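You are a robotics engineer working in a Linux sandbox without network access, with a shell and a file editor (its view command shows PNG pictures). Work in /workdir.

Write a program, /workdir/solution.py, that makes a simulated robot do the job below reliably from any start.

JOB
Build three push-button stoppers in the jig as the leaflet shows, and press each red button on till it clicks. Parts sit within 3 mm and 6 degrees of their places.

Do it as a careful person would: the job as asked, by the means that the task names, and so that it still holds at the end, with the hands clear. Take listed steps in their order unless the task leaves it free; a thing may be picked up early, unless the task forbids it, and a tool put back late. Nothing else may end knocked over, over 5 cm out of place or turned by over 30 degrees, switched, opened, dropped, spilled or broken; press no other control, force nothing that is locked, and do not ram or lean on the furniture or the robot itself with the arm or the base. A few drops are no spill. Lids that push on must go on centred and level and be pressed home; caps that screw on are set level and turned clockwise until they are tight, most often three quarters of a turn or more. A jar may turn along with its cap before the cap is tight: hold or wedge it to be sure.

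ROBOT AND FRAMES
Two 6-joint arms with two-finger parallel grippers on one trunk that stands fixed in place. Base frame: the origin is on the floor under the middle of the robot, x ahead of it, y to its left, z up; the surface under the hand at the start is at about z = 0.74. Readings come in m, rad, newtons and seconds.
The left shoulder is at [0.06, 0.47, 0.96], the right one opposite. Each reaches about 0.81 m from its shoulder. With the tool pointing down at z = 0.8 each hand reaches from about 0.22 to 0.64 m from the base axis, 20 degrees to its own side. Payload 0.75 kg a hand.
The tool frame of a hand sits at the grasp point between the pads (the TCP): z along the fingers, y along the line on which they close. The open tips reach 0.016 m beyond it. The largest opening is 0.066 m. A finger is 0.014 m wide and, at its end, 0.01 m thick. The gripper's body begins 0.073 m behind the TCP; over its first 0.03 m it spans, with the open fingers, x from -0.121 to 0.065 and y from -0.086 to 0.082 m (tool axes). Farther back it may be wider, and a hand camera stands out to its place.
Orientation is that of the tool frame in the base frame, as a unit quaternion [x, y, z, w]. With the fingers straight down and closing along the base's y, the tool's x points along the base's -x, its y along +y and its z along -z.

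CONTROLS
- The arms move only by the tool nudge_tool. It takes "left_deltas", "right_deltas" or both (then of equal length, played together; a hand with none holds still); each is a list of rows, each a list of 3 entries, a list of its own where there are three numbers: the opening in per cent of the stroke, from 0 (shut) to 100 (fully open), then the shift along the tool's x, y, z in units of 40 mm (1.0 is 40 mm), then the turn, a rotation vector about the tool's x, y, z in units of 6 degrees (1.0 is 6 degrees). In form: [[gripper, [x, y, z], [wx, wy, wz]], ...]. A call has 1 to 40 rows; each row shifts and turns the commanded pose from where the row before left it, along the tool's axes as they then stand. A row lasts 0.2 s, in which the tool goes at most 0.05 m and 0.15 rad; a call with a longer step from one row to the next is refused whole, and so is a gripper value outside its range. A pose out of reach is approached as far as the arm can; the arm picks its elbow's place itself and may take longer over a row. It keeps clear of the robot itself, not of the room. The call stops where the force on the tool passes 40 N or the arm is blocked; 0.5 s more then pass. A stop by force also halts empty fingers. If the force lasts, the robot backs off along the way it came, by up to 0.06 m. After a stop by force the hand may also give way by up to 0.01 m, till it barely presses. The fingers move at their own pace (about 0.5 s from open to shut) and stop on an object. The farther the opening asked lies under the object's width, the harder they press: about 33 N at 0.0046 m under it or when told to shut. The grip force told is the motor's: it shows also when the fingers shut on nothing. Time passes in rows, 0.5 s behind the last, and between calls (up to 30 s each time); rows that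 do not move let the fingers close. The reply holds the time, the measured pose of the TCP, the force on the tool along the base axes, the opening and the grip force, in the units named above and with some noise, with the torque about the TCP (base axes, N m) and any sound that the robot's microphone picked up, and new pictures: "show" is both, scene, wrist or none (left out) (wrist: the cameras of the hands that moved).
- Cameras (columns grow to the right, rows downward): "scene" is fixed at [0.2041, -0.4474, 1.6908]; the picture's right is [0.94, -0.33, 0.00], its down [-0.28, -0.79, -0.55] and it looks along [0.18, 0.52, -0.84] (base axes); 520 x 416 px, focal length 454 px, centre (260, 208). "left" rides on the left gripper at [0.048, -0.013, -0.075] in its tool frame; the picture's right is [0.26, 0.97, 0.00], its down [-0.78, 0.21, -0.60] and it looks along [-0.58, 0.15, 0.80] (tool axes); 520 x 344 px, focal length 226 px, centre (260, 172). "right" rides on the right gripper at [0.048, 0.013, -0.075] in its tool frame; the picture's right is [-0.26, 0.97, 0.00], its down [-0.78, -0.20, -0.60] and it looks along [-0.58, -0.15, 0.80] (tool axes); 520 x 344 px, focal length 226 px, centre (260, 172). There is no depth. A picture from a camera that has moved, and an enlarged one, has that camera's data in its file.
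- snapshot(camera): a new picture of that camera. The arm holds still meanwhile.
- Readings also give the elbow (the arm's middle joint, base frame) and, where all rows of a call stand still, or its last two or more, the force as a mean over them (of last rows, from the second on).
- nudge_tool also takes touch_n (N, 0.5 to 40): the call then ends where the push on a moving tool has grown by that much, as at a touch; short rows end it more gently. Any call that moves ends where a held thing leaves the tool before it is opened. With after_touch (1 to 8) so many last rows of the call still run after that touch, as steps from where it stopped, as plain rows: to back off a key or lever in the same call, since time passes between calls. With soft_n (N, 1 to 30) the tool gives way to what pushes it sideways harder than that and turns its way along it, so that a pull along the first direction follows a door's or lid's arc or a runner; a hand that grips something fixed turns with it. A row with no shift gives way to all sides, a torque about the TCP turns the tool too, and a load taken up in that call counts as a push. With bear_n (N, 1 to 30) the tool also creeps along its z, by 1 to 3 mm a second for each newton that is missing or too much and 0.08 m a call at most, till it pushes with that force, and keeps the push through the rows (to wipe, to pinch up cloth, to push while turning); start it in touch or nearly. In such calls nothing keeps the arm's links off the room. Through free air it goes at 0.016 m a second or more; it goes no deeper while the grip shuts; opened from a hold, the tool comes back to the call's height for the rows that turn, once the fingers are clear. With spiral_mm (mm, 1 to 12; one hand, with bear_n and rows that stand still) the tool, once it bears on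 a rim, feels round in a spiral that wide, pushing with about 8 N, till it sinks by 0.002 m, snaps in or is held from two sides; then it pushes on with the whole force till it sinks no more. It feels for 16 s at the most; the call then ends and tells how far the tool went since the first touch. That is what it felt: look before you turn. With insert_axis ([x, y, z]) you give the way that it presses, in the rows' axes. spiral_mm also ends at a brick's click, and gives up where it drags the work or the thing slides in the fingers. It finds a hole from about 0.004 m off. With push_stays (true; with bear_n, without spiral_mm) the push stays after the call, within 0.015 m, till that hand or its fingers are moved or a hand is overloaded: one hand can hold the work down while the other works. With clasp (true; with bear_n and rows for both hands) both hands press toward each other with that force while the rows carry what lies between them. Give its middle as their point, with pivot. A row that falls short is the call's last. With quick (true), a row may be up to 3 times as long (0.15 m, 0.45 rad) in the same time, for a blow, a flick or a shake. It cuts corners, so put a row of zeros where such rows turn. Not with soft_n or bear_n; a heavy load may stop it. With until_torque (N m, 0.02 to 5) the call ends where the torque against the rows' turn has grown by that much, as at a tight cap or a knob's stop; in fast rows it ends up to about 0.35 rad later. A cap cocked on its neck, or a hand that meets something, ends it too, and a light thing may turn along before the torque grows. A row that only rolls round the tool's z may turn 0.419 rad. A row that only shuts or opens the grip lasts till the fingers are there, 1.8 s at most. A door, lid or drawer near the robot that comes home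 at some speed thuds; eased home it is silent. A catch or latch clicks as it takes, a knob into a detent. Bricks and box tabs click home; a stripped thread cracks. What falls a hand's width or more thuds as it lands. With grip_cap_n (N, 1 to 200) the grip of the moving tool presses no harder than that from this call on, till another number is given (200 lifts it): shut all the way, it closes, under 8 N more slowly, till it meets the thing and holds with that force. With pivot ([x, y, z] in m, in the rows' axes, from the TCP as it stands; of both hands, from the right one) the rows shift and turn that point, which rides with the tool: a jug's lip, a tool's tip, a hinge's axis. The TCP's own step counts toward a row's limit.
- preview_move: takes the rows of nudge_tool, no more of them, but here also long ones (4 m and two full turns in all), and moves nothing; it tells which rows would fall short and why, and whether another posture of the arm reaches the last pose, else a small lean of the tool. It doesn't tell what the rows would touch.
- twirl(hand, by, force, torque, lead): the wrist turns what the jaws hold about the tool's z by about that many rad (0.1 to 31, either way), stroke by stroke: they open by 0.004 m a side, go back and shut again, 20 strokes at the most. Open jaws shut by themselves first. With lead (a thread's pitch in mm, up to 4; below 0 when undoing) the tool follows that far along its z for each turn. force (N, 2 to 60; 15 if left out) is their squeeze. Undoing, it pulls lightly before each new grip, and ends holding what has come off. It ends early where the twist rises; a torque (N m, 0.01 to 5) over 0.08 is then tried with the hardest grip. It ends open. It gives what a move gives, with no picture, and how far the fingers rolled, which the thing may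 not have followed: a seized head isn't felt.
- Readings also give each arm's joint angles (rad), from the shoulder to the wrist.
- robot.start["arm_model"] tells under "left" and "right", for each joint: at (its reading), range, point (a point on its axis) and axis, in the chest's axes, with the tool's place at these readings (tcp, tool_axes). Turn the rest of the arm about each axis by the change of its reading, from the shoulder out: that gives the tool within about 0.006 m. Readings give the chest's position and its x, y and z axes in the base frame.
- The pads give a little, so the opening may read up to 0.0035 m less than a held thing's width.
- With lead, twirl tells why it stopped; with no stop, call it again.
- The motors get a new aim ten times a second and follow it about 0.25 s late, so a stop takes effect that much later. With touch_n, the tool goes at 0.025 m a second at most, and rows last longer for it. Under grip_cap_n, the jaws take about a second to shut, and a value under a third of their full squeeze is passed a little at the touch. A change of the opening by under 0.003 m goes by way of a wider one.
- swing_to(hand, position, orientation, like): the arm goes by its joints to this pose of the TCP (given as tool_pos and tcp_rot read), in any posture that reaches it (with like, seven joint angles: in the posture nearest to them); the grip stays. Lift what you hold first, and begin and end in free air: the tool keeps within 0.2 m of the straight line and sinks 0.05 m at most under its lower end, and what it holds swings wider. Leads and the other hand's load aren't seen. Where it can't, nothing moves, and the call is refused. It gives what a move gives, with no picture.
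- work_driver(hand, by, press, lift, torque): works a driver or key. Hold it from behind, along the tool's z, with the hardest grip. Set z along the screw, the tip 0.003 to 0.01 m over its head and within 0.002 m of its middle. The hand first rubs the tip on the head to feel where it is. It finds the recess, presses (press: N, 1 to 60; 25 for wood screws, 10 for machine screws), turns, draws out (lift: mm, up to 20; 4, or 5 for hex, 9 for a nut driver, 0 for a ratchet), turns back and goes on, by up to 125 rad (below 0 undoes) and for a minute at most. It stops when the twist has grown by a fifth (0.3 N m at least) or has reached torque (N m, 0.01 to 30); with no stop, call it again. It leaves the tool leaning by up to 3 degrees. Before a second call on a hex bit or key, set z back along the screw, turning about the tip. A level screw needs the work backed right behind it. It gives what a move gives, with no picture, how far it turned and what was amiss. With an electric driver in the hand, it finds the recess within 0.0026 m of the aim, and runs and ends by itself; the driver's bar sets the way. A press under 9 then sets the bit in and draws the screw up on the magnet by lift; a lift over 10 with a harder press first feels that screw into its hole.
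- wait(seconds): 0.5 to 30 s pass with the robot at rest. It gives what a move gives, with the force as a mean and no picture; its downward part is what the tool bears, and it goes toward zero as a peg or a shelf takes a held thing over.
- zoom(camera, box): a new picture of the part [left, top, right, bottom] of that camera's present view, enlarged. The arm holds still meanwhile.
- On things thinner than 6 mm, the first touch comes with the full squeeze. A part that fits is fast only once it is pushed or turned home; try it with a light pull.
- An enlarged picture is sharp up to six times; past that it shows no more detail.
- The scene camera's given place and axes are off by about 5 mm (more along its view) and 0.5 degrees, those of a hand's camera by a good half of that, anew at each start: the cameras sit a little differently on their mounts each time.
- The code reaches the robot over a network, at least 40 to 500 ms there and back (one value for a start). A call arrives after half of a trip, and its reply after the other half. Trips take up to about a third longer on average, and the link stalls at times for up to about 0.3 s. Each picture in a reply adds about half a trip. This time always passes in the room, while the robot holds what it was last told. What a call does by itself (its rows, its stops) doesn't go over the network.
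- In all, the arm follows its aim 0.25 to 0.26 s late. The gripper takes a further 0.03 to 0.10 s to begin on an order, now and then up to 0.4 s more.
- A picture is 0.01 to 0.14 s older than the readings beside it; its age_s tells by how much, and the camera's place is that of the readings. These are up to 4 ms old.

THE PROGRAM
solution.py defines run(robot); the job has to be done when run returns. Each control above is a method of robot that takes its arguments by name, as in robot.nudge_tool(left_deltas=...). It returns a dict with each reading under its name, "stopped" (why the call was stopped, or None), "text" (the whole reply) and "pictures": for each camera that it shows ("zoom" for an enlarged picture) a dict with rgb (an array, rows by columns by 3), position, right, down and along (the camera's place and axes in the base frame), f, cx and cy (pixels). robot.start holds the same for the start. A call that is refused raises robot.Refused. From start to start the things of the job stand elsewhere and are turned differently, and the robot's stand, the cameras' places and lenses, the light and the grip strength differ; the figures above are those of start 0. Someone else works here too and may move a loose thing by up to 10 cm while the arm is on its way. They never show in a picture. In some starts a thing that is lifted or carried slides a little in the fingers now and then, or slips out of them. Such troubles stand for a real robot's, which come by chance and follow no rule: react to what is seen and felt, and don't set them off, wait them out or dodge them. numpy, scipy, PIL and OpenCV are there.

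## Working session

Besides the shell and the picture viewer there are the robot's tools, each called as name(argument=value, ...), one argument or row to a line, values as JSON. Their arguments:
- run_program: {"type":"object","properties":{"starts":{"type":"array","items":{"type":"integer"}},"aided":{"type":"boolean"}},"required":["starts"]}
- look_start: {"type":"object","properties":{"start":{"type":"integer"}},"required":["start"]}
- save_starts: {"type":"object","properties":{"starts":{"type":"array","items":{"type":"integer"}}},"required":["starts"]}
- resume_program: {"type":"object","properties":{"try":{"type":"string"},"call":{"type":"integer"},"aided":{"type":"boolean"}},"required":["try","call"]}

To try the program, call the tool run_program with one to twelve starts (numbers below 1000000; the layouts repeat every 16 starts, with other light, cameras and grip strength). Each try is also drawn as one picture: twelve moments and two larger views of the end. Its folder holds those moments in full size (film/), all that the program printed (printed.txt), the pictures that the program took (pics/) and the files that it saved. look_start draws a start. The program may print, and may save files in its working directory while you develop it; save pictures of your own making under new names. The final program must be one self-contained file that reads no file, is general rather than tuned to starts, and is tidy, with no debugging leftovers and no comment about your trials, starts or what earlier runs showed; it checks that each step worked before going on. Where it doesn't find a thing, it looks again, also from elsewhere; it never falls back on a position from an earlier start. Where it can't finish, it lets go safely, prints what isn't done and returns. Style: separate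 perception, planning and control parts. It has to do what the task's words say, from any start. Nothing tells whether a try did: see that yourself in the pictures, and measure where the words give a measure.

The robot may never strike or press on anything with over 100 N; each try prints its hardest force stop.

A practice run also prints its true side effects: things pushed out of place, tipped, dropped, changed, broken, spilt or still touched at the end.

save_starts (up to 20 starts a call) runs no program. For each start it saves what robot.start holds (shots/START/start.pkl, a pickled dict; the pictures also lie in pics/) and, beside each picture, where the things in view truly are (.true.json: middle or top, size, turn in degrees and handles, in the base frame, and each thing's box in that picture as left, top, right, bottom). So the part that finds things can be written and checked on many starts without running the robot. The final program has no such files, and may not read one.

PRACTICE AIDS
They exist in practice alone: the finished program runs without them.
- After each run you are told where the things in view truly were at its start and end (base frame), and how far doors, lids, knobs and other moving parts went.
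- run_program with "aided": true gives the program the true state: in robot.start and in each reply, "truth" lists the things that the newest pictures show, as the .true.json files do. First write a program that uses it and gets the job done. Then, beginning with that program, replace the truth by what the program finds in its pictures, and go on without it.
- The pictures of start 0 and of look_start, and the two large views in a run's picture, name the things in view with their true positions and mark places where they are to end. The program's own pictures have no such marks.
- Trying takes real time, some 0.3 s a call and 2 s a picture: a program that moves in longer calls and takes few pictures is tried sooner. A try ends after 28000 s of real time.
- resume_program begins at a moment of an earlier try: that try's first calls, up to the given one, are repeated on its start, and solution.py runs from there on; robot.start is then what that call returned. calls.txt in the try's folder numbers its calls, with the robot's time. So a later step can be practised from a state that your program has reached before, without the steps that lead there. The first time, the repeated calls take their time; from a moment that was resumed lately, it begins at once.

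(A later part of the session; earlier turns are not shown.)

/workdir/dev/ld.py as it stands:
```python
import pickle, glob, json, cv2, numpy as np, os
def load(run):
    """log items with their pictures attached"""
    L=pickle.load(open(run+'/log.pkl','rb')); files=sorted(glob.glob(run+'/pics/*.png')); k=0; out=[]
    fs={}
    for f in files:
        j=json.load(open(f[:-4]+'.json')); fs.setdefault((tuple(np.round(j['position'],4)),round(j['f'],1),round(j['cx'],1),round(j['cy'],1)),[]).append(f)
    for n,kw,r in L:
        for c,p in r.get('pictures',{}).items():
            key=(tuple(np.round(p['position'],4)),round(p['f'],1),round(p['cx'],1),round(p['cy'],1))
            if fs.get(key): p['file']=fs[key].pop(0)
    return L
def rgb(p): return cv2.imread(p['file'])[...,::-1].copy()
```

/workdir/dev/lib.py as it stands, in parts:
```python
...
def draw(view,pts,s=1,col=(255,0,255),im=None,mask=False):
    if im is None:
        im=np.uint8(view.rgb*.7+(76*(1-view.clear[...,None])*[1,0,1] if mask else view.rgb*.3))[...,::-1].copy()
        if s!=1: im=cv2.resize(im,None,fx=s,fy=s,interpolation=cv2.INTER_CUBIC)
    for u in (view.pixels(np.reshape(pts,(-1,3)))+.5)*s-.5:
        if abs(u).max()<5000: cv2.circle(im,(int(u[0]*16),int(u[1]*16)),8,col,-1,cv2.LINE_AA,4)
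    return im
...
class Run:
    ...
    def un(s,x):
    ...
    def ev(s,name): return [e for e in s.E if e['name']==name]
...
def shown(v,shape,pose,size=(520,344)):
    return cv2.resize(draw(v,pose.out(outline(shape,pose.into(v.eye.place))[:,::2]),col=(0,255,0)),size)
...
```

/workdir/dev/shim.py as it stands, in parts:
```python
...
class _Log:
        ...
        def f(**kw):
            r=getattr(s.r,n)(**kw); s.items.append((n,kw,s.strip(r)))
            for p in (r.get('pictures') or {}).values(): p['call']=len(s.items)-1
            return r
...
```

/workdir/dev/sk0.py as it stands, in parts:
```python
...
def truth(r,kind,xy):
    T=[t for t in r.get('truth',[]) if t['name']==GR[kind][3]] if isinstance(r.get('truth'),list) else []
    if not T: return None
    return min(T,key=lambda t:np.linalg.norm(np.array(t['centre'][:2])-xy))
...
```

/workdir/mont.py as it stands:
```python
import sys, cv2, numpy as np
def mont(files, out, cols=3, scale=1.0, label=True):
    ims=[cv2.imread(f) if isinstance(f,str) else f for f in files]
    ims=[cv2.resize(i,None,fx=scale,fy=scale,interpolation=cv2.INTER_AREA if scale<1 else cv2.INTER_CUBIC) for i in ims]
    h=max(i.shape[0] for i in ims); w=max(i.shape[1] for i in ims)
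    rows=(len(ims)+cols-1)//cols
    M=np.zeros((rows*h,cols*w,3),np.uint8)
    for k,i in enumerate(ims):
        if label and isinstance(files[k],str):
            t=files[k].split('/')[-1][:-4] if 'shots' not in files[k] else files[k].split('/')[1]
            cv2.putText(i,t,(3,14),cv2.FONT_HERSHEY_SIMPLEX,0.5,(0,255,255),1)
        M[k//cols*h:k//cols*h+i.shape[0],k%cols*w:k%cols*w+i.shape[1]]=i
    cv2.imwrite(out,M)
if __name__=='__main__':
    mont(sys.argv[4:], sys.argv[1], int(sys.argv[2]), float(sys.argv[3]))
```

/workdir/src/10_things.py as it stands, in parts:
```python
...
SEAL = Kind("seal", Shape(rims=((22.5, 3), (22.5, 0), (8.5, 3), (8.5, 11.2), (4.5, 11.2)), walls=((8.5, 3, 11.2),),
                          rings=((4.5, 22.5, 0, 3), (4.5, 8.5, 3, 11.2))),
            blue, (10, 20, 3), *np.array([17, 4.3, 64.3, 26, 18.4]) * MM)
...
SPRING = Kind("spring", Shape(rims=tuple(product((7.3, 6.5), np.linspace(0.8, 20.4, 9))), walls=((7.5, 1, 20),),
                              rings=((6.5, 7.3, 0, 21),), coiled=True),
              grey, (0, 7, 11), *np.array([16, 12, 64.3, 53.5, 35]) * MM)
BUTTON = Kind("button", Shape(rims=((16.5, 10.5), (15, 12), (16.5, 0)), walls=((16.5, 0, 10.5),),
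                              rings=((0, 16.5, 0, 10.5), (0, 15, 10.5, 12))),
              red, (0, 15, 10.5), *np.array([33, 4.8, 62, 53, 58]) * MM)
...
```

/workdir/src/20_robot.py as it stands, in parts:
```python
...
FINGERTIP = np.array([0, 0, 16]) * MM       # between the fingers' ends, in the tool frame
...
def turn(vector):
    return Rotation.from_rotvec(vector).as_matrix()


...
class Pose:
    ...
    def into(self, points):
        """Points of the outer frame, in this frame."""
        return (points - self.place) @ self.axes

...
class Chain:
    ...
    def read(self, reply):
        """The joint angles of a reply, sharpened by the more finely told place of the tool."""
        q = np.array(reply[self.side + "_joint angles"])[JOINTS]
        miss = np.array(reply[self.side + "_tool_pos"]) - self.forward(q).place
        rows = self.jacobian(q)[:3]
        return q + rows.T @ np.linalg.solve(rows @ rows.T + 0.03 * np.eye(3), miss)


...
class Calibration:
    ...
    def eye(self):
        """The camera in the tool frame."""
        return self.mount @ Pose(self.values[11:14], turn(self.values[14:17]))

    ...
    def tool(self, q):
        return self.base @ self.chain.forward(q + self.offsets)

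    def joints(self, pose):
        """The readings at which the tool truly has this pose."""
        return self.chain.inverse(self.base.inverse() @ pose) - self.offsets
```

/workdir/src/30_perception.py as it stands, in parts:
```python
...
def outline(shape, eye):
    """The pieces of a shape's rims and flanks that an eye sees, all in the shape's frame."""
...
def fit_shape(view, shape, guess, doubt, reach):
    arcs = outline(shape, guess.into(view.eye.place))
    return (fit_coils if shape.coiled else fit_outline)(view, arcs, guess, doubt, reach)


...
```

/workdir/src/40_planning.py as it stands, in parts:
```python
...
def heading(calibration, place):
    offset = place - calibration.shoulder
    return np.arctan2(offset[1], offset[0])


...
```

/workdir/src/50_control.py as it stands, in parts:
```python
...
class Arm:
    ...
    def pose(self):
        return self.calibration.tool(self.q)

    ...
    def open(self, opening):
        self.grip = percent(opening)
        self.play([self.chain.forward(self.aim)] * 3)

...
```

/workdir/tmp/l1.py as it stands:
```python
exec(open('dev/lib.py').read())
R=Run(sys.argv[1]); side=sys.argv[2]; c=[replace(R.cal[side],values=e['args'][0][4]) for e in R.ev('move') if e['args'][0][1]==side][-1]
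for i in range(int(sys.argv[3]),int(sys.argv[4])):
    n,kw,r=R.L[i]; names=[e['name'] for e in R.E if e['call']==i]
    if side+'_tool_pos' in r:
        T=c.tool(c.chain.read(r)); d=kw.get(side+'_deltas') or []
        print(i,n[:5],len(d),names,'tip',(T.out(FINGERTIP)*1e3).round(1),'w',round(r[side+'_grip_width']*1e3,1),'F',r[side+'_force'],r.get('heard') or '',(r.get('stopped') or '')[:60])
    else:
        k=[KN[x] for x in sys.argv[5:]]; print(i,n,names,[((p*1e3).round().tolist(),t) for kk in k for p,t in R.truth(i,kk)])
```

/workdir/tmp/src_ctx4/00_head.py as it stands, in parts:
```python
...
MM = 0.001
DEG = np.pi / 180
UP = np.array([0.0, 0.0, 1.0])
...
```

```bash
cd /workdir && cat > tmp/m1.py <<'EOF'
exec(open('dev/lib.py').read())
R=Run('runs/028_start30')
ims=[]
for e in R.ev('locate'):
    a=R.un(e['args']); 
    if a[1] is SPRING:
        out=e['out']; c=a[0].shot.picture['call']
        T=[p for p,t in R.truth(c,SPRING)]; t=min(T,key=lambda p:np.linalg.norm(p-a[2]))
        print(c,'near',a[2]*1e3,'out',None if out is None else out*1e3,'true',t*1e3,[(p*1e3).round().tolist() for p in T])
        ims.append(shown(a[0],SPRING.shape,Pose(out if out is not None else a[2])))
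cv2.imwrite('tmp/a.png',np.vstack([np.hstack(ims[i:i+3]) for i in range(0,len(ims)//3*3,3)]))
R=Run('runs/028_start23')
for c in range(224,275):
    t=[(p*1e3).round().tolist() for p,_ in R.truth(c,SEAL)]
    if t: print(c,t)
EOF
python3 tmp/m1.py
```

```text
85 near [ -35.  -225.5    0. ] out None true [ -31. -247.    0.] [[114.0, -227.0, 0.0], [-92.0, -287.0, 0.0], [-31.0, -247.0, 0.0]]
87 near [ 119.5 -225.5    0. ] out [ 116.3  -226.88   -0.01] true [ 114. -227.    0.] [[114.0, -227.0, 0.0], [-92.0, -287.0, 0.0], [-31.0, -247.0, 0.0]]
286 near [ 116.3  -226.88   -0.01] out [ 116.3  -226.88   -0.01] true [ 114. -227.    0.] [[114.0, -227.0, 0.0], [-92.0, -287.0, 0.0], [-31.0, -247.0, 0.0]]
307 near [ -27.5 -245.     0. ] out [ -32.93 -246.54   -0.01] true [ -31. -247.    0.] [[0.0, -86.0, 35.0], [-92.0, -287.0, 0.0], [-31.0, -247.0, 0.0]]
363 near [ -29. -227.    0.] out [ -28.65 -234.19    0.03] true [ -23. -249.    0.] [[0.0, -86.0, 35.0], [-92.0, -287.0, 0.0], [-23.0, -249.0, 0.0]]
404 near [ -39.5 -263.     0. ] out [ -39.99 -266.72    0.02] true [ -39. -266.    0.] [[0.0, -86.0, 35.0], [-92.0, -287.0, 0.0], [-39.0, -266.0, 0.0]]
425 near [ -90.5 -285.5    0. ] out [ -93.06 -286.75   -0.  ] true [ -92. -287.    0.] [[0.0, -86.0, 35.0], [-92.0, -287.0, 0.0], [0.0, 1.0, 35.0]]
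224 [[0.0, 0.0, 18.0], [-85.0, 180.0, 0.0], [0.0, 86.0, 18.0]]
225 [[0.0, 0.0, 18.0], [-71.0, 186.0, 0.0], [0.0, 86.0, 18.0]]
226 [[0.0, 0.0, 18.0], [-43.0, 198.0, 0.0], [0.0, 86.0, 18.0]]
227 [[0.0, 0.0, 18.0], [-43.0, 198.0, 0.0], [0.0, 86.0, 18.0]]
228 [[0.0, 0.0, 18.0], [-43.0, 198.0, 0.0], [0.0, 86.0, 18.0]]
229 [[0.0, 0.0, 18.0], [-43.0, 198.0, 0.0], [0.0, 86.0, 18.0]]
230 [[0.0, 0.0, 18.0], [-43.0, 198.0, 0.0], [0.0, 86.0, 18.0]]
231 [[0.0, 0.0, 18.0], [-43.0, 198.0, 0.0], [0.0, 86.0, 18.0]]
232 [[0.0, 0.0, 18.0], [-43.0, 198.0, 0.0], [0.0, 86.0, 18.0]]
233 [[0.0, 0.0, 18.0], [-43.0, 198.0, 0.0], [0.0, 86.0, 18.0]]
234 [[0.0, 0.0, 18.0], [-43.0, 198.0, 0.0], [0.0, 86.0, 18.0]]
235 [[0.0, 0.0, 18.0], [-43.0, 198.0, 0.0], [0.0, 86.0, 18.0]]
236 [[0.0, 0.0, 18.0], [-43.0, 198.0, 0.0], [0.0, 86.0, 18.0]]
237 [[0.0, 0.0, 18.0], [-43.0, 198.0, 0.0], [0.0, 86.0, 18.0]]
238 [[0.0, 0.0, 18.0], [-43.0, 198.0, 0.0], [0.0, 86.0, 18.0]]
239 [[0.0, 0.0, 18.0], [-43.0, 198.0, 0.0], [0.0, 86.0, 18.0]]
240 [[0.0, 0.0, 18.0], [-43.0, 198.0, 0.0], [0.0, 86.0, 18.0]]
241 [[0.0, 0.0, 18.0], [-43.0, 198.0, 0.0], [0.0, 86.0, 18.0]]
242 [[0.0, 0.0, 18.0], [-43.0, 198.0, 0.0], [0.0, 86.0, 18.0]]
243 [[0.0, 0.0, 18.0], [-43.0, 198.0, 0.0], [0.0, 86.0, 18.0]]
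244 [[0.0, 0.0, 18.0], [-43.0, 198.0, 0.0], [0.0, 86.0, 18.0]]
245 [[0.0, 0.0, 18.0], [-43.0, 198.0, 0.0], [0.0, 86.0, 18.0]]
246 [[0.0, 0.0, 18.0], [-43.0, 198.0, 0.0], [0.0, 86.0, 18.0]]
247 [[0.0, 0.0, 18.0], [-43.0, 198.0, 0.0], [0.0, 86.0, 18.0]]
248 [[0.0, 0.0, 18.0], [-43.0, 198.0, 0.0], [0.0, 86.0, 18.0]]
249 [[0.0, 0.0, 18.0], [-43.0, 198.0, 0.0], [0.0, 86.0, 18.0]]
250 [[0.0, 0.0, 18.0], [-43.0, 198.0, 0.0], [0.0, 86.0, 18.0]]
251 [[0.0, 0.0, 18.0], [-43.0, 198.0, 0.0], [0.0, 86.0, 18.0]]
252 [[0.0, 0.0, 18.0], [-43.0, 198.0, 0.0], [0.0, 86.0, 18.0]]
253 [[0.0, 0.0, 18.0], [-43.0, 198.0, 0.0], [0.0, 86.0, 18.0]]
254 [[0.0, 0.0, 18.0], [-43.0, 198.0, 0.0], [0.0, 86.0, 18.0]]
255 [[0.0, 0.0, 18.0], [-43.0, 198.0, 0.0], [0.0, 86.0, 18.0]]
256 [[0.0, 0.0, 18.0], [-43.0, 198.0, 0.0], [0.0, 86.0, 18.0]]
257 [[0.0, 0.0, 18.0], [-43.0, 198.0, 0.0], [0.0, 86.0, 18.0]]
258 [[0.0, 0.0, 18.0], [-43.0, 198.0, 0.0], [0.0, 86.0, 18.0]]
259 [[0.0, 0.0, 18.0], [-43.0, 198.0, 0.0], [0.0, 86.0, 18.0]]
260 [[0.0, 0.0, 18.0], [-43.0, 198.0, 0.0], [0.0, 86.0, 18.0]]
261 [[0.0, 0.0, 18.0], [-43.0, 198.0, 0.0], [0.0, 86.0, 18.0]]
262 [[0.0, 0.0, 18.0], [-43.0, 198.0, 0.0], [0.0, 86.0, 18.0]]
263 [[0.0, 0.0, 18.0], [-43.0, 198.0, 0.0], [0.0, 86.0, 18.0]]
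264 [[0.0, 0.0, 18.0], [-43.0, 198.0, 0.0], [0.0, 86.0, 18.0]]
265 [[0.0, 0.0, 18.0], [-43.0, 198.0, 0.0], [0.0, 86.0, 18.0]]
266 [[0.0, 0.0, 18.0], [-43.0, 198.0, 0.0], [0.0, 86.0, 18.0]]
267 [[0.0, 0.0, 18.0], [-43.0, 198.0, 0.0], [0.0, 86.0, 18.0]]
268 [[0.0, 0.0, 18.0], [-43.0, 198.0, 0.0], [0.0, 86.0, 18.0]]
269 [[0.0, 0.0, 18.0], [-42.0, 198.0, 1.0], [0.0, 86.0, 18.0]]
270 [[0.0, 0.0, 18.0], [-42.0, 198.0, 1.0], [0.0, 86.0, 18.0]]
271 [[0.0, 0.0, 18.0], [-41.0, 202.0, 83.0], [0.0, 86.0, 18.0]]
272 [[0.0, 0.0, 18.0], [0.0, -85.0, 84.0], [0.0, 86.0, 18.0]]
273 [[0.0, 0.0, 18.0], [1.0, -86.0, 84.0], [0.0, 86.0, 18.0]]
274 [[0.0, 0.0, 18.0], [1.0, -86.0, 84.0], [0.0, 86.0, 18.0]]
```

View /workdir/tmp/a.png

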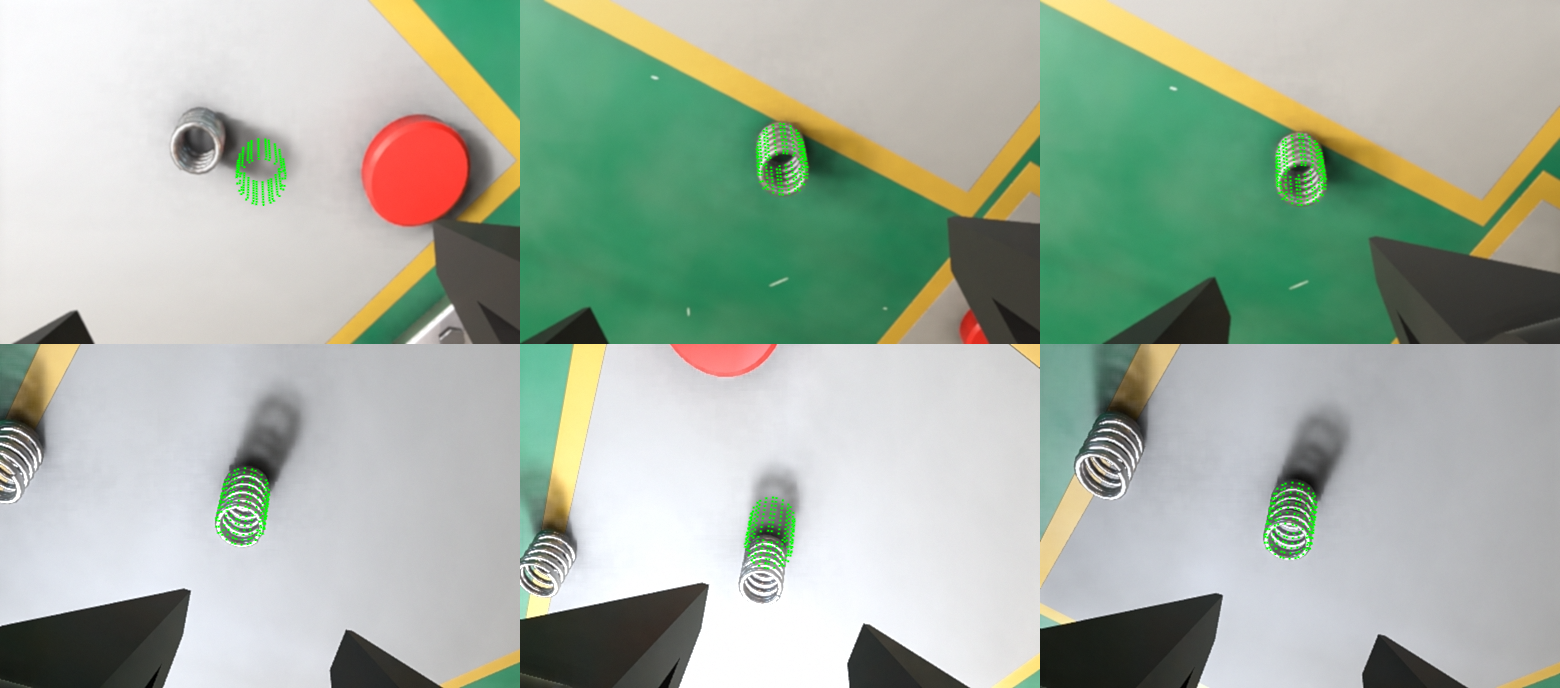

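```bash
cd /workdir && cat > tmp/m2.py <<'EOF'
exec(open('dev/lib.py').read())
rng=np.random.default_rng(0)
RING=[np.zeros(3)]+[turn(a*DEG*UP)@[20*MM,0,0] for a in range(0,360,60)]
def loc(view,near):
    fits=[fit_shape(view,SPRING.shape,Pose(near+o),[12*MM,12*MM,MM,.005,.005,.005],12*MM) for o in RING]
    fit=max(fits,key=lambda f:f.support*(f.seen>.6))
    return fit,fits
good=[];bad=[];err=[]
for run in sorted(glob.glob('runs/02[78]_start*')):
    if not os.path.exists(run+'/events.pkl'): continue
    R=Run(run)
    for e in R.ev('locate'):
        if e['args'][1][1]!='spring': continue
        a=R.un(e['args']); c=a[0].shot.picture['call']
        T=[p for p,t in R.truth(c,SPRING)]
        if not T: continue
        t=min(T,key=lambda p:np.linalg.norm(p-a[2]))
        t0=time.time(); fit,fits=loc(a[0],a[2]); dt=time.time()-t0
        d=np.linalg.norm(fit.pose.place-t)*1e3
        others=[f.support for f in fits if np.linalg.norm(f.pose.place-t)>8*MM]
        good.append(fit.support); bad.append(max(others)); err.append(d)
        if d>4 or fit.support<.6 or max(others)>.6: print(run[5:],c,'near err',round(np.linalg.norm(a[2]-t)*1e3),'err',round(d,1),'sup',round(fit.support,2),'other',round(max(others),2),round(dt,1))
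print(len(good),'good',np.percentile(good,[0,5,25,50,100]),'bad',np.percentile(bad,[0,50,75,95,100]),'err',np.percentile(err,[50,90,100]))
EOF
python3 tmp/m2.py
```

```text
027_start8 326 near err 236 err 228.0 sup 0.28 other 0.28 1.1
027_start8 396 near err 237 err 228.1 sup 0.27 other 0.27 0.9
027_start8 398 near err 234 err 240.6 sup 0.55 other 0.55 0.7
027_start8 502 near err 237 err 228.0 sup 0.29 other 0.29 0.8
028_start8 67 near err 235 err 227.7 sup 0.31 other 0.31 1.1
97 good [0.27 0.74 1.02 1.15 1.46] bad [-0.    0.1   0.26  0.49  0.59] err [  1.23   3.01 240.58]
```

```bash
cd /workdir && cat >> tmp/m2.py <<'EOF'
print(sorted(np.round([g for g,e in zip(good,err) if e<10],2))[:10], sorted(np.round(bad,2))[-8:])
EOF
python3 tmp/m2.py | tail -1; python3 tmp/l1.py runs/028_start32 right 328 352 button
```

```text
[np.float64(0.79), np.float64(0.8), np.float64(0.81), np.float64(0.84), np.float64(0.85), np.float64(0.86), np.float64(0.87), np.float64(0.88), np.float64(0.89), np.float64(0.91)] [np.float64(0.45), np.float64(0.46), np.float64(0.48), np.float64(0.53), np.float64(0.53), np.float64(0.55), np.float64(0.56), np.float64(0.59)]
328 nudge 18 ['in_stack', 'advance', 'carry_out', 'pick', 'move'] tip [  36.6 -340.2   84.2] w 49.0 F [6.7, 4.8, -2.6]  
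329 swing 0 [] tip [  36.4 -340.2   84.1] w 49.0 F [6.4, 3.5, -1.6]  
330 zoom [] [([-89.0, -201.0, 0.0], 0), ([21.0, -265.0, 0.0], 0), ([34.0, -341.0, 0.0], 0)]
331 nudge 4 ['locate', 'find_parts', 'grasp', 'move'] tip [  36.4 -341.2   32.3] w 49.0 F [1.4, 0.6, 3.5]  
332 nudge 2 ['plunge'] tip [  34.9 -341.3   31. ] w 49.0 F [-9.0, -3.8, 2.6]  
333 nudge 5 ['move'] tip [  37.1 -340.2    7.2] w 49.0 F [-3.5, -1.3, 3.8]  
334 nudge 7 [] tip [  38.1 -340.     7. ] w 32.1 F [4.8, 1.1, -0.7]  
335 zoom [] [([-89.0, -201.0, 0.0], 0), ([21.0, -265.0, 0.0], 0), ([34.0, -341.0, 0.0], 0)]
336 nudge 7 ['in_hand', 'move'] tip [  36.2 -340.4   86. ] w 32.1 F [-0.1, 0.3, -5.6]  
337 nudge 12 ['put', 'enter', 'move'] tip [  1.6 -82.9  90.6] w 32.1 F [-14.2, -15.5, 0.3]  
338 swing 0 [] tip [  1.8 -82.5  90.6] w 32.1 F [-12.8, -15.9, 0.2]  
339 zoom [] [([-89.0, -201.0, 0.0], 0), ([21.0, -265.0, 0.0], 0), ([-1.0, -85.0, 84.0], 0)]
340 nudge 2 ['in_hand', 'plunge'] tip [  2.6 -83.   88.6] w 32.1 F [2.0, 3.1, 2.7]  
341 nudge 5 ['move'] tip [  5.6 -79.8  67.4] w 32.0 F [1.3, 3.7, 10.4]  
342 zoom [] [([-89.0, -201.0, 0.0], 0), ([21.0, -265.0, 0.0], 0), ([3.0, -83.0, 55.0], 15)]
343 nudge 3 ['in_hand', 'put_back', 'move'] tip [  6.1 -80.7  88.6] w 32.0 F [-5.8, -6.6, -3.8]  
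344 nudge 12 ['put', 'enter', 'move'] tip [  39.1 -338.8   90.6] w 32.0 F [10.8, 5.6, -3.0]  
345 swing 0 [] tip [  39.2 -339.3   90.6] w 32.0 F [8.1, 3.6, -3.0]  
346 zoom [] [([-89.0, -201.0, 0.0], 0), ([21.0, -265.0, 0.0], 0), ([35.0, -340.0, 80.0], 14)]
347 nudge 2 ['in_hand', 'plunge'] tip [  37.6 -339.6   89. ] w 32.0 F [-3.5, -2.6, 2.2]  
348 nudge 8 ['move'] tip [  39.5 -339.4    9.6] w 32.0 F [-0.6, -0.7, 7.8]  
349 zoom [] [([-89.0, -201.0, 0.0], 0), ([21.0, -265.0, 0.0], 0), ([35.0, -340.0, 0.0], 14)]
350 nudge 3 ['in_hand', 'lower', 'move'] tip [  38.8 -339.1    7.1] w 31.5 F [-3.9, -2.1, 6.5]  
351 nudge 3 [] tip [  39.5 -339.5    5.5] w 37.7 F [-3.8, -2.6, 3.2]  
```

```bash
cd /workdir && cat tmp/e6.py; cat tmp/e7.py; cat tmp/e10.py
```

```text
# plunge end errors (radial, tangential, z) as read
exec(open('dev/lib.py').read())
D={}
for run in sys.argv[1:]:
    if not os.path.exists(run+'/events.pkl'): continue
    R=Run(run)
    for o in R.E:
        if o['name'] in('grasp','enter'):
            w=R.un(o['args'][0])[1]
            for e in R.E:
                if e['name']=='plunge' and o['call']<=e['call']<o['end']:
                    a=e['args'][0]; c=replace(R.cal[a[1]],values=a[4]); P=R.un(e['args'][1]); r=R.L[e['end']-1][2]
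                    if a[1]+'_tool_pos' not in r: continue
                    T=c.tool(c.chain.read(r)); d=T.out(FINGERTIP)-P.out(FINGERTIP); d=turn(-heading(c,P.place)*UP)@d*1e3
                    if d[2]<4: D.setdefault((o['name'],w.part.kind.name),[]).append(np.r_[d,np.linalg.norm((P.place-c.shoulder)[:2]),np.degrees(turn(-heading(c,P.place)*UP)@turn_between(P.axes,T.axes))])
for k,v in D.items():
    v=np.array(v); print(k,len(v),'mean',v.mean(0)[[0,1,2,5]],'sd',v.std(0)[[0,1,2,5]],'max',abs(v).max(0)[:3])
pickle.dump(D,open('tmp/plunge.pkl','wb'))
# enter attempts: read foot height, lateral error, truth
exec(open('dev/lib.py').read())
kinds=sys.argv[1].split(',')
for run in sys.argv[2:]:
    if not os.path.exists(run+'/events.pkl'): continue
    R=Run(run)
    for o in R.ev('enter'):
        w=R.un(o['args'][0])[1]; k=w.part.kind
        if k.name not in kinds: continue
        held=R.un(o['args'][0])[2]; s=''
        for e in R.E:
            if not o['call']<=e['call']<o['end']: continue
            if e['name']=='in_hand':
                f=R.un(e['out']); held=f.pose if f.support>.45 else held; v=R.un(e['args'][0]); p=v.tool.out(held.place); T=R.truth(v.shot.picture['call'],k)
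                t=min(T,key=lambda t:np.linalg.norm(t[0]-p)) if T else None
                s+=f" |h s{f.support:.2f} z{p[2]*1e3:.1f}"+(f" err{((p-t[0])*1e3).round(1)} t{t[1]:.0f}" if t else '')
            if e['name']=='plunge':
                a=e['args'][0]; c=replace(R.cal[a[1]],values=a[4]); r=R.L[e['end']-1][2]; T=c.tool(c.chain.read(r)); p=T.out(held.place)
                s+=f" >{((p-w.spot*[1,1,0])*1e3).round(1)} tips{T.out(FINGERTIP)[2]*1e3:.1f} {r.get('heard') or ''}"+('\n     ' if len(sys.argv)==3 else '')
        print(run[-7:],o['call'],k.name[:2],w.side[0],round(np.degrees(np.arcsin(-w.put.axes[2,0]))),s)
# for each entering stroke: aim relative to true stem, where it truly ended, and belief error there (radial, tangential)
exec(open('dev/lib.py').read())
D={}; verbose=len(sys.argv)==2
for run in sys.argv[1:]:
    if not os.path.exists(run+'/events.pkl'): continue
    R=Run(run)
    for o in R.ev('enter'):
        w=R.un(o['args'][0])[1]; k=w.part.kind
        if not w.stack or k is VALVE: continue
        sub=[e for e in R.E if o['call']<=e['call']<o['end']]; H=[e for e in sub if e['name']=='in_hand'][:2]
        if len(H)<2: continue
        v=R.un(H[0]['args'][0]); A=turn(-heading(v.cal,w.spot)*UP)[:2]*1e3; row=[A@(w.spot-w.stack.nest)]
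        for e in H:
            v=R.un(e['args'][0]); p=v.tool.out(R.un(H[0]['out']).pose.place); T=R.truth(v.shot.picture['call'],k); t=min(T,key=lambda t:np.linalg.norm(t[0]-p)) if T else (p*np.nan,0)
            row+=[A@(p-w.spot),A@(t[0]-w.stack.nest)]
        row=np.concatenate(row); bad=sum(x['name']=='plunge' for x in sub)>1 or 'err' in o
        D.setdefault(k.name,[]).append(row)
        if verbose or bad: print(run[-7:],o['call'],k.name[:3],w.side[0],round(np.degrees(np.arcsin(-w.put.axes[2,0]))),'spot',row[:2].round(1),'hover read',row[2:4].round(1),'true',row[4:6].round(1),'end read',row[6:8].round(1),'true',row[8:].round(1),'BAD'*bad)
for k,v in D.items(): v=np.array(v); print(k,len(v),'mean',np.nanmean(v,0).round(1),'sd',np.nanstd(v,0).round(1))
```

```bash
cd /workdir && cat > tmp/e11.py <<'EOF'
# plunges: radial/tangential error at hover, line-up, end; joint errors at the end
exec(open('dev/lib.py').read())
kinds=sys.argv[1].split(','); rows=[]
for run in sys.argv[2:]:
    if not os.path.exists(run+'/events.pkl'): continue
    R=Run(run)
    for o in R.E:
        if o['name'] in('grasp','enter'):
            w=R.un(o['args'][0])[1]
            if w.part.kind.name not in kinds and 'all' not in kinds: continue
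            for e in R.E:
                if e['name']=='plunge' and o['call']<=e['call']<o['end']:
                    a=e['args'][0]; c=replace(R.cal[a[1]],values=a[4]); P=R.un(e['args'][1]); A=turn(-heading(c,P.place)*UP)*1e3
                    qs=[a[2]]+[c.chain.read(R.L[i][2]) for i in (e['call'],e['end']-1)]
                    d=[A@(c.tool(q).out(FINGERTIP)-P.out(FINGERTIP)) for q in qs]; g=c.joints(P)
                    print(run[-7:],e['call'],o['name'][:2],w.part.kind.name[:3],a[1][0],'*' if w.stack and o['name']=='enter' else ' ',round(np.degrees(np.arcsin(-P.axes[2,0]))),'r%.2f'%np.linalg.norm((P.place-c.shoulder)[:2]),*[x.round(1) for x in d],'way',((g-qs[0])*1e3).round().astype(int)[1:5],'left',((g-qs[2])*1e3).round().astype(int)[1:5],R.L[e['end']-1][2].get('heard') and 'snap' or '')
EOF
python3 tmp/e11.py all runs/028_start32 | grep ' r '
```

```text
start32 224 gr bod r   10 r0.61 [ 0.2 -0.1 25.5] [-1.5  0.2 18.6] [ 0.6 -0.  -0.2] way [ 31  25   2 -60] left [ 1 -4 -1  7] 
start32 232 en bod r * 10 r0.57 [-2.2 -0.2 37.9] [-1.  -0.6 38. ] [0.7 0.9 0.5] way [ 53  35   0 -94] left [-2  6 -2 -5] 
start32 270 gr spr r   0 r0.41 [ 0.3  0.9 27.8] [-0.5  0.6 27.3] [0.8 0.4 1.4] way [ 66   4   2 -66] left [3 0 2 0] 
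start32 278 en spr r * 0 r0.57 [-0.3 -0.4 30.1] [-0.7 -0.4 27.7] [ 0.3 -0.3  0.6] way [ 32  41   0 -72] left [  7 -11   3  10] 
start32 291 gr spr r   15 r0.46 [-1.6 -0.  24.7] [-1.2 -0.1 24.8] [ 1.2 -0.6  1.9] way [ 62  -5  -9 -56] left [ 4 -2 15  6] 
start32 299 en spr r * 15 r0.64 [-0.7 -0.4 30.1] [-1.7 -0.4 26. ] [ 0.5 -0.6  0.7] way [ 28  46   0 -74] left [-1  4  3 -2] 
start32 312 gr spr r   32 r0.64 [-1.1  0.1 26.9] [ 0.2  0.7 27.2] [-1.3 -0.2 -0.6] way [ 53  -5  28 -51] left [ 2 -4  5  0] 
start32 320 en spr r * 32 r0.70 [-1.   0.4 30.9] [-1.5  0.6 26. ] [-0.3 -0.8 -1.7] way [ 28  49   5 -80] left [  2 -10   1   8] 
start32 332 gr but r   0 r0.45 [-0.5 -0.6 26.8] [-2.  -0.1 25.5] [0.5 0.  1.6] way [ 61  -2   2 -56] left [ 4 -1 -1  0] 
start32 340 en but r * 0 r0.57 [-1.   0.8 32.4] [-0.8 -0.1 30.4] [ 3.6 -0.3  9.2] way [ 36  40   1 -80] left [12  8  3 -3] 
start32 347 en but r   0 r0.45 [-0.1 -0.4 85.9] [-1.7 -0.1 84.2] [ 0.1 -0.6  4.8] way [ 171   35    2 -202] left [11 -1  2 -8] 
start32 389 gr but r   0 r0.45 [ 0.6  0.3 26.1] [ 0.3 -0.4 25.3] [ 0.2 -0.3  0.7] way [ 56   5   1 -58] left [ 1  1 -1 -3] 
start32 397 en but r * 0 r0.57 [-0.7  0.3 33.2] [-0.6  0.1 31.3] [ 3.8 -0.3  9.6] way [ 37  41   1 -81] left [11 11  3 -5] 
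start32 407 en but r   0 r0.45 [-0.2 -0.1 84.5] [-0.2 -0.4 84.3] [ 1.  -0.8  4.6] way [ 170   33    4 -200] left [ 9  2 -1 -8] 
start32 449 gr but r   0 r0.45 [-0.6 -0.  26. ] [-1.1  0.6 25.5] [0.6 0.4 1.4] way [ 58   0   2 -58] left [ 3  0 -3  0] 
start32 457 en but r * 0 r0.57 [-1.2 -0.5 32.6] [-0.3 -0.5 29.4] [ 2.9 -0.1  5.8] way [ 43  27   1 -69] left [9 1 3 4] snap
start32 469 gr but r   15 r0.47 [-0.7  0.5 26.7] [-1.3  1.2 26. ] [1.6 0.8 1.6] way [ 65  -2  -2 -62] left [ 3  1 -7  3] 
start32 477 en but r * 15 r0.64 [-0.8 -0.5 32.5] [-1.1  0.3 29.4] [ 4.7  0.3 11.2] way [ 37  37   3 -73] left [10 13 -2 -1] 
start32 487 en but r   15 r0.47 [ 0.7 -0.4 85.3] [ 0.1  0.1 84.1] [ 1.6 -0.1  3.2] way [ 181   40    1 -224] left [7 0 9 1] 
start32 529 gr but r   15 r0.47 [-1.5  0.4 25.6] [-0.6  0.4 25.2] [ 0.2 -0.2  1.2] way [ 64  -5  -5 -59] left [ 3 -2  1  1] 
start32 537 en but r * 15 r0.64 [ 0.9 -0.4 33.6] [-2.9  0.4 23. ] [0.9 0.3 5.4] way [ 21  71   5 -95] left [ 8  0 -1 -3] snap
```

```bash
cd /workdir && python3 tmp/e11.py button runs/028_start* runs/027_start* | grep '\*'
```

```text
start10 342 en but r * 0 r0.53 [-0.3  0.9 33.5] [-0.4 -1.1 32.5] [ 0.8 -0.2  5. ] way [ 48  27   2 -74] left [  6   6   2 -10] snap
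start10 362 en but r * 5 r0.59 [-0.1 -0.2 33.6] [-1.2 -0.1 30.6] [1.1 0.3 5.2] way [ 37  42  -3 -77] left [  2  13  -1 -13] snap
start10 382 en but r * 20 r0.66 [-0.7  0.3 29.5] [-0.8 -0.5 26. ] [ 1.3 -0.8  5.2] way [ 36  26   2 -57] left [ 8 -1  1  2] snap
start11 336 en but r * 0 r0.50 [ 0.4  0.3 33.4] [-0.   0.2 32.6] [1.1 0.2 5.3] way [ 52  27   0 -77] left [ 8  4  0 -8] snap
start11 356 en but r * 0 r0.56 [-0.1  0.3 33.3] [-1.1  0.  30.9] [0.  0.2 5.1] way [ 41  35  -3 -75] left [ 16 -14  -3   8] snap
start11 376 en but r * 15 r0.62 [-0.3 -0.3 34. ] [-1.1  0.6 31. ] [ 0.9 -0.1  5.4] way [ 42  35  -3 -76] left [11 -4  2  2] 
start20 342 en but l * 0 r0.41 [-0.3 -0.1 33. ] [-0.8 -0.  32.2] [ 1.  -0.4  5.3] way [ 68  21   0 -87] left [13  0 -2 -5] snap
start20 363 en but r * 15 r0.63 [ 0.6  0.3 33.4] [-1.4  0.6 27.4] [1.2 0.  5.6] way [ 31  53   1 -85] left [10 -2 -1  1] snap
start20 384 en but l * 20 r0.47 [-1.7 -0.5 31.8] [-0.8  1.5 32.2] [ 1.3 -0.4  4.4] way [ 71  16  11 -91] left [ 9  0  7 -2] snap
start21 373 en but r * 0 r0.58 [-1.5 -0.3 32.6] [-2.4 -0.2 28. ] [ 0.8 -0.3  5.3] way [ 42  28   1 -70] left [  4   9   1 -11] snap
start21 394 en but l * 0 r0.45 [-0.  -0.2 32.4] [-0.5  0.6 32.4] [1.2 0.1 5.6] way [ 61  20   0 -79] left [11  4  1 -9] snap
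start21 416 en but r * 20 r0.65 [-0.8  1.5 33.4] [-0.5  0.1 31.9] [ 0.8 -0.3  5. ] way [ 37  41   3 -81] left [11 -8  3  5] snap
start22 388 en but r * 0 r0.54 [-1.2 -0.2 33. ] [-0.6  0.4 32.3] [ 1.1 -0.1  5.2] way [ 49  24   1 -75] left [ 8  2  1 -5] snap
start22 408 en but r * 5 r0.60 [-1.2 -0.6 32. ] [-1.6 -0.  29.3] [1.  0.3 5.1] way [ 38  34  -4 -74] left [  4  10  -2 -11] snap
start22 428 en but r * 20 r0.66 [-1.1 -0.7 32.1] [-2.5  0.1 26.7] [2.3 0.4 5.2] way [ 33  43   0 -78] left [ 4  7 -4 -1] snap
start23 423 en but r * 0 r0.40 [ 0.5  0.1 32.6] [ 0.3 -0.5 32. ] [ 0.6 -0.5  5.4] way [ 63  30   3 -96] left [ 12   3  -3 -11] snap
start23 443 en but r * 0 r0.46 [ 0.1  0.9 33.3] [-0.7  0.6 32.4] [ 0.9 -0.4  5.3] way [ 58  26  -1 -84] left [10  4 -1 -9] snap
start23 463 en but r * 10 r0.51 [-0.3 -0.6 32. ] [-0.2 -0.4 31.4] [ 0.8 -0.2  5.1] way [ 54  23  -3 -77] left [ 9  2  1 -6] snap
start30 456 en but l * 0 r0.42 [ 0.2  0.2 34.6] [-0.2  0.1 33.6] [ 0.8 -0.1  5.4] way [ 69  24  -1 -89] left [14 -3 -3 -2] snap
start30 476 en but l * 5 r0.47 [-1.2 -0.3 32.4] [-1.4  0.  30.5] [ 0.7 -0.2  5.2] way [ 59  23   2 -85] left [  9   4   1 -10] snap
start30 496 en but l * 20 r0.53 [-0.4 -0.1 32.6] [-0.9  0.4 31.6] [ 1.5 -0.8  5.4] way [ 58  23   0 -84] left [10  1 -2 -2] snap
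start32 340 en but r * 0 r0.57 [-1.   0.8 32.4] [-0.8 -0.1 30.4] [ 3.6 -0.3  9.2] way [ 36  40   1 -80] left [12  8  3 -3] 
start32 397 en but r * 0 r0.57 [-0.7  0.3 33.2] [-0.6  0.1 31.3] [ 3.8 -0.3  9.6] way [ 37  41   1 -81] left [11 11  3 -5] 
start32 457 en but r * 0 r0.57 [-1.2 -0.5 32.6] [-0.3 -0.5 29.4] [ 2.9 -0.1  5.8] way [ 43  27   1 -69] left [9 1 3 4] snap
start32 477 en but r * 15 r0.64 [-0.8 -0.5 32.5] [-1.1  0.3 29.4] [ 4.7  0.3 11.2] way [ 37  37   3 -73] left [10 13 -2 -1] 
start32 537 en but r * 15 r0.64 [ 0.9 -0.4 33.6] [-2.9  0.4 23. ] [0.9 0.3 5.4] way [ 21  71   5 -95] left [ 8  0 -1 -3] snap
start32 558 en but l * 32 r0.51 [ 0.2 -0.1 33.2] [-0.7  0.2 31.9] [1.7 0.7 5.4] way [  70   16 -100  -65] left [ 9  2  8 -6] snap
start35 339 en but r * 0 r0.54 [-0.9  0.8 32.7] [-0.   0.7 31.9] [ 1.7 -0.6  5.6] way [ 48  24   2 -71] left [10  1  2 -1] snap
start35 360 en but l * 0 r0.47 [-0.8 -0.4 31.6] [-0.9  0.1 30.5] [ 1.2 -0.2  5.6] way [ 55  21   1 -79] left [  9   6  -1 -11] snap
start35 381 en but r * 10 r0.61 [ 0.4  1.7 45. ] [-3.1 -1.  39.5] [2.  0.1 5.6] way [ 62  31   2 -76] left [ 7  3 -1  0] 
_start8 342 en but r * 0 r0.54 [-1.3  1.1 33.9] [-3.3  0.4 30.8] [ 0.4 -0.1  5.5] way [ 51  22  -2 -72] left [10 -1  0 -5] snap
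_start8 362 en but r * 10 r0.61 [-1.   0.2 32.8] [-1.6 -1.2 29.2] [ 0.2 -0.5  5.3] way [ 38  38   2 -78] left [  7   5   2 -10] snap
_start8 383 en but r * 28 r0.68 [ 0.6 -0.  32.8] [ 0.4  0.7 31.8] [1.  0.7 5.3] way [ 31  49  -5 -81] left [ 9 -2 -6  1] snap
start12 344 en but r * 0 r0.53 [ 1.6 -0.5 34. ] [ 0.7 -0.4 31.7] [ 1.4 -0.2  4. ] way [ 44  37  -4 -78] left [ 5  5  0 -5] snap
start12 363 en but r * 0 r0.47 [-0.1 -1.3 30.8] [ 0.3 -0.4 30.2] [-0.  -0.3  4.1] way [ 55  20   1 -72] left [10 -3  1 -3] 
start12 390 en but r * 5 r0.60 [-0.6  0.6 30.2] [-1.   1.6 29.3] [0.  0.5 3.4] way [ 35  33   2 -67] left [ 5  2  1 -6] 
start13 346 en but r * 0 r0.53 [ 0.3  0.5 33.3] [-0.6  0.2 32. ] [ 0.8 -0.1  4.1] way [ 47  31  -1 -77] left [ 5  5  2 -7] snap
start13 365 en but r * 0 r0.46 [-0.2 -0.  29.1] [-0.6  0.4 28.1] [ 0.2 -0.1  3.9] way [ 49  26  -1 -80] left [ 7  2  3 -8] 
start13 393 en but l * 0 r0.56 [ 0.6 -0.8 31.6] [ 0.3  0.3 30.4] [-0.   0.6  4.7] way [ 37  38   3 -74] left [11 -5  0 -2] snap
start14 341 en but l * 0 r0.42 [ 1.5 -0.8 36.3] [ 0.3 -0.4 36. ] [ 1.1 -0.   4.3] way [ 72  26   2 -88] left [11 -1  2 -1] snap
start14 360 en but l * 5 r0.47 [-0.4  0.2 26.9] [-0.6  0.8 26.8] [-0.2  1.   3.8] way [ 50  17   0 -66] left [10 -4  4 -2] 
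start14 366 en but l * 5 r0.47 [-0.4  0.3 27. ] [-0.2  0.7 26.2] [0.5 0.4 3.6] way [ 47  24   0 -75] left [ 6  3  4 -7] 
start14 372 en but l * 5 r0.47 [ 1.8  0.3 28.2] [-0.6  0.3 26.7] [2.3 0.7 6.8] way [ 46  30   0 -75] left [13  3  0 -4] 
start14 378 en but l * 5 r0.47 [ 0.4  0.1 27.5] [-0.4  0.7 26. ] [1.  0.7 3.7] way [ 48  23  -1 -72] left [10 -4  4  4] 
start14 384 en but l * 5 r0.47 [ 0.8  0.1 28.6] [ 0.6  1.  28.6] [1.9 0.9 6.6] way [ 50  23  -2 -71] left [15 -1  4  1] 
start14 390 en but l * 5 r0.47 [-0.3 -0.1 27.4] [-0.3  0.6 25.9] [2.3 0.  6.5] way [ 46  27  -1 -79] left [11  6 -1 -8] 
start14 396 en but l * 5 r0.47 [ 0.   0.1 27.8] [-0.6  0.1 26.1] [1.3 0.5 6.6] way [ 47  25   1 -76] left [16 -3  1 -1] 
start14 402 en but l * 5 r0.47 [-0.  -0.3 27.1] [-0.4 -0.8 25.9] [ 3.  -0.3  6.7] way [ 46  26   1 -77] left [11  5 -4 -4] 
start14 408 en but l * 5 r0.47 [-0.7 -0.6 27.4] [-0.4 -0.1 26.4] [1.4 0.5 3.7] way [ 48  23   2 -77] left [ 6  4  2 -5] 
start14 414 en but l * 5 r0.47 [ 0.3 -0.3 29.6] [-0.2 -0.3 28.6] [1.3 0.  6.3] way [ 52  24   2 -75] left [14 -2 -3 -1] 
start14 420 en but l * 5 r0.47 [-1.2 -0.2 26.6] [ 0.5 -0.1 27. ] [2.3 0.1 6.3] way [ 48  20   2 -75] left [13  0  0  1] 
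start14 426 en but l * 5 r0.47 [ 2.5  0.4 29.4] [ 0.  -0.3 28.7] [2.  0.  6.3] way [ 48  29   2 -71] left [12  3  0 -4] 
start14 493 en but l * 5 r0.47 [-1.  -0.7 28.9] [-2.9 -0.2 26.4] [-0.2  0.   3.8] way [ 54  17   4 -72] left [  7   2  -2 -11] 
start14 520 en but l * 20 r0.53 [-0.2 -0.3 29.4] [-0.5 -0.5 29.1] [0.7 0.8 3. ] way [ 53  18   7 -72] left [ 4  3  0 -6] 
start15 356 en but r * 0 r0.47 [-0.3 -1.3 33. ] [-0.2 -0.4 32.9] [1.1 0.2 4.6] way [ 57  23   1 -80] left [ 9  2 -2 -5] snap
start15 375 en but r * 0 r0.53 [ 0.8  0.3 33.1] [-0.  -0.1 31.6] [ 0.5 -0.5  4. ] way [ 45  33   1 -76] left [ 8 -2  1 -1] snap
start15 394 en but r * 15 r0.60 [-0.1  0.5 36.7] [-2.9  1.  34.8] [ 1.3 -0.6  3.4] way [ 57  18  -1 -66] left [ 3  6  0 -5] 
start17 357 en but r * 0 r0.53 [-0.6  1.2 31. ] [-0.8 -0.9 29.5] [ 0.8 -0.5  3.8] way [ 48  22   2 -67] left [ 6  3 -1 -4] 
start17 377 en but r * 0 r0.46 [ 1.   0.9 34.1] [-0.5 -0.7 32.8] [ 0.7 -0.7  5. ] way [ 58  27   2 -81] left [11  0  0 -4] snap
start17 396 en but r * 5 r0.59 [-0.6  0.6 30.8] [-0.4 -0.2 28.9] [ 1.2 -0.5  4.3] way [ 34  39  -2 -73] left [ 6  3  3 -2] 
start18 369 en but l * -5 r0.41 [-0.3  0.9 31.5] [-0.6  0.9 30.7] [1.4 0.1 4.6] way [ 62  22   4 -83] left [11  1  0 -3] snap
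start18 389 en but r * -10 r0.55 [-0.2 -0.2 31.5] [-2.4  0.1 23.9] [ 0.6 -0.3  4.8] way [ 26  55   0 -85] left [11 -6  0  2] snap
start18 409 en but r * 15 r0.63 [-0.2  0.2 32.5] [-1.   0.3 30.4] [1.6 0.2 5.5] way [ 38  36  -3 -72] left [12 -7  1  8] snap
_start9 402 en but r * 0 r0.50 [-0.8 -0.5 32.7] [-0.4 -0.2 31.3] [0.9 0.5 4. ] way [ 54  21   2 -75] left [ 7  2  0 -5] snap
_start9 421 en but r * 0 r0.56 [-0.7 -1.  31.3] [-0.4 -0.7 29.9] [0.7 0.1 3.5] way [ 43  25   3 -66] left [ 2  8  0 -9] snap
_start9 440 en but r * 20 r0.62 [-2.3  0.3 33.2] [-3.2  0.4 28.1] [1.6 0.1 3.3] way [ 57   5   0 -60] left [ 3  5  3 -1] 
```

```bash
cd /workdir && cat > tmp/m3.py <<'EOF'
exec(open('dev/lib.py').read())
R=Run('runs/028_start32'); R.truth(339,BUTTON)
print(R.J)
for c in (281,283,339,342,396,399,456,459,476,479,536,539):
    for cc in range(c,c+4):
        T=R.L[cc][2].get('truth')
        if R.L[cc][0]=='zoom': break
    print(cc,[(t['name'][-6:],((np.array(t['centre'])-R.J)*1e3).round(1).tolist(),t.get('tilt')) for t in T if abs(t['centre'][0]-R.J[0])<.02 and abs(t['centre'][1]-R.J[1]+(.085 if c<470 else 0))<.02])
print(T[0])
ims=[]
for e in R.ev('in_hand'):
    if e['args'][1][1]=='button' and e['args'][0][1][1] in (339,342,396,399,456,459,476,479,536):
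        a=R.un(e['args']); f=R.un(e['out']); v=a[0]
        im=draw(v,(v.tool@f.pose).out(outline(BUTTON.shape,(v.tool@f.pose).into(v.eye.place))[:,::2]),col=(0,255,0))
        ims.append(cv2.resize(im,(520,344))); print(v.shot.picture['call'],f.pose.place*1e3,np.degrees(np.arctan2((v.tool@f.pose).axes[0,2],1)),f.support)
cv2.imwrite('tmp/a.png',np.vstack([np.hstack(ims[i:i+3]) for i in range(0,len(ims)//3*3,3)]))
for o in R.ev('enter'):
    w=R.un(o['args'][0])[1]
    if w.stack: print(o['call'],w.part.kind.name,w.side,w.spot*1e3)
EOF
python3 tmp/m3.py
```

```text
[0.44 0.04 0.74]
284 [('e seal', [-1.0, -85.0, 24.0], 0), (' valve', [-1.0, -85.0, 39.0], 0), ('r body', [0.0, -85.0, 41.0], 0), ('spring', [-1.0, -86.0, 46.0], 0)]
286 [('e seal', [-1.0, -85.0, 24.0], 0), (' valve', [-1.0, -85.0, 39.0], 0), ('r body', [0.0, -85.0, 41.0], 0), ('spring', [-1.0, -86.0, 46.0], 0)]
339 [('e seal', [-1.0, -85.0, 24.0], 0), (' valve', [-1.0, -85.0, 39.0], 0), ('r body', [0.0, -85.0, 41.0], 0), ('spring', [-1.0, -86.0, 46.0], 0), ('button', [-1.0, -85.0, 91.0], 0)]
342 [('e seal', [0.0, -84.0, 24.0], 2), (' valve', [1.0, -84.0, 40.0], 2), ('r body', [1.0, -84.0, 42.0], 2), ('spring', [1.0, -84.0, 47.0], 5), ('button', [3.0, -83.0, 65.0], 15)]
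396 [('e seal', [-1.0, -86.0, 24.0], 0), (' valve', [-1.0, -85.0, 39.0], 0), ('r body', [-1.0, -86.0, 41.0], 0), ('spring', [-1.0, -86.0, 46.0], 0), ('button', [0.0, -85.0, 92.0], 0)]
399 [('e seal', [-1.0, -85.0, 23.0], 0), (' valve', [0.0, -85.0, 39.0], 0), ('r body', [0.0, -85.0, 41.0], 0), ('spring', [0.0, -86.0, 46.0], 0), ('button', [3.0, -82.0, 69.0], 13)]
456 [('e seal', [-1.0, -85.0, 24.0], 0), (' valve', [0.0, -85.0, 39.0], 0), ('r body', [0.0, -85.0, 41.0], 0), ('spring', [-1.0, -86.0, 46.0], 0), ('button', [0.0, -86.0, 91.0], 0)]
459 [('e seal', [1.0, -85.0, 24.0], 2), (' valve', [1.0, -84.0, 40.0], 3), ('r body', [2.0, -84.0, 42.0], 2), ('spring', [3.0, -84.0, 47.0], 2), ('button', [2.0, -83.0, 65.0], 3)]
476 [('spring', [-1.0, -2.0, 46.0], 0), (' valve', [0.0, -1.0, 39.0], 0), ('r body', [0.0, 0.0, 41.0], 0), ('e seal', [-1.0, 0.0, 24.0], 0), ('button', [1.0, 0.0, 91.0], 0)]
479 [('spring', [0.0, -1.0, 46.0], 0), (' valve', [1.0, 1.0, 39.0], 0), ('r body', [0.0, 1.0, 41.0], 0), ('e seal', [0.0, 0.0, 24.0], 0), ('button', [3.0, 4.0, 70.0], 6)]
536 [('spring', [0.0, -1.0, 46.0], 0), (' valve', [0.0, 0.0, 39.0], 0), ('r body', [0.0, 0.0, 41.0], 0), ('e seal', [0.0, 0.0, 24.0], 0), ('button', [2.0, 1.0, 92.0], 0)]
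539 [('spring', [1.0, 0.0, 47.0], 1), (' valve', [1.0, 1.0, 39.0], 1), ('r body', [1.0, 1.0, 42.0], 1), ('e seal', [0.0, 1.0, 24.0], 1), ('button', [1.0, 2.0, 64.0], 1)]
{'name': 'stopper valve', 'centre': [0.44, 0.125, 0.779], 'size': [0.041, 0.041, 0.051], 'yaw': 3.0, 'tilt': 0, 'foot_top_z': [0.754, 0.805]}
339 [ 3.88 -0.1  21.19] 0.6067306274061465 0.875
342 [ 5.68  0.08 20.82] 8.778218097005771 0.6875
396 [ 2.68 -0.1  19.96] 0.33665597770950323 0.90625
399 [ 4.41 -0.12 18.81] 8.179934808085157 1.0
456 [ 2.84 -0.09 21.36] 0.23633982086124497 0.875
459 [ 3.34 -0.02 21.01] 1.7267480236848693 1.0
476 [ 6.85 -0.03 21.14] 0.19739490093125675 1.0
479 [ 8.08 -0.1  20.54] 3.7490487610422143 1.0
536 [ 5.81 -0.06 21.65] 0.13335241287697389 1.0
78 valve left [ 0. 85. 13.]
99 valve left [ 0.  0. 13.]
119 valve left [  0. -85.  13.]
140 seal left [ 0.64  0.06 26.  ]
162 seal left [ 0.1  84.99 26.  ]
184 seal left [  0.5 -85.3  26. ]
206 body left [ 0.1  84.99 22.  ]
229 body right [  0.5 -85.3  22. ]
252 body left [ 0.64  0.06 22.  ]
275 spring right [  0.5 -85.3  53.5]
296 spring right [ 0.64  0.06 53.5 ]
317 spring right [ 0.1  84.99 53.5 ]
337 button right [  0.5 -85.3  53. ]
394 button right [  0.5 -85.3  53. ]
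454 button right [  0.5 -85.3  53. ]
474 button right [ 0.64  0.06 53.  ]
534 button right [ 0.64  0.06 53.  ]
555 button left [ 0.1  84.99 53.  ]
```

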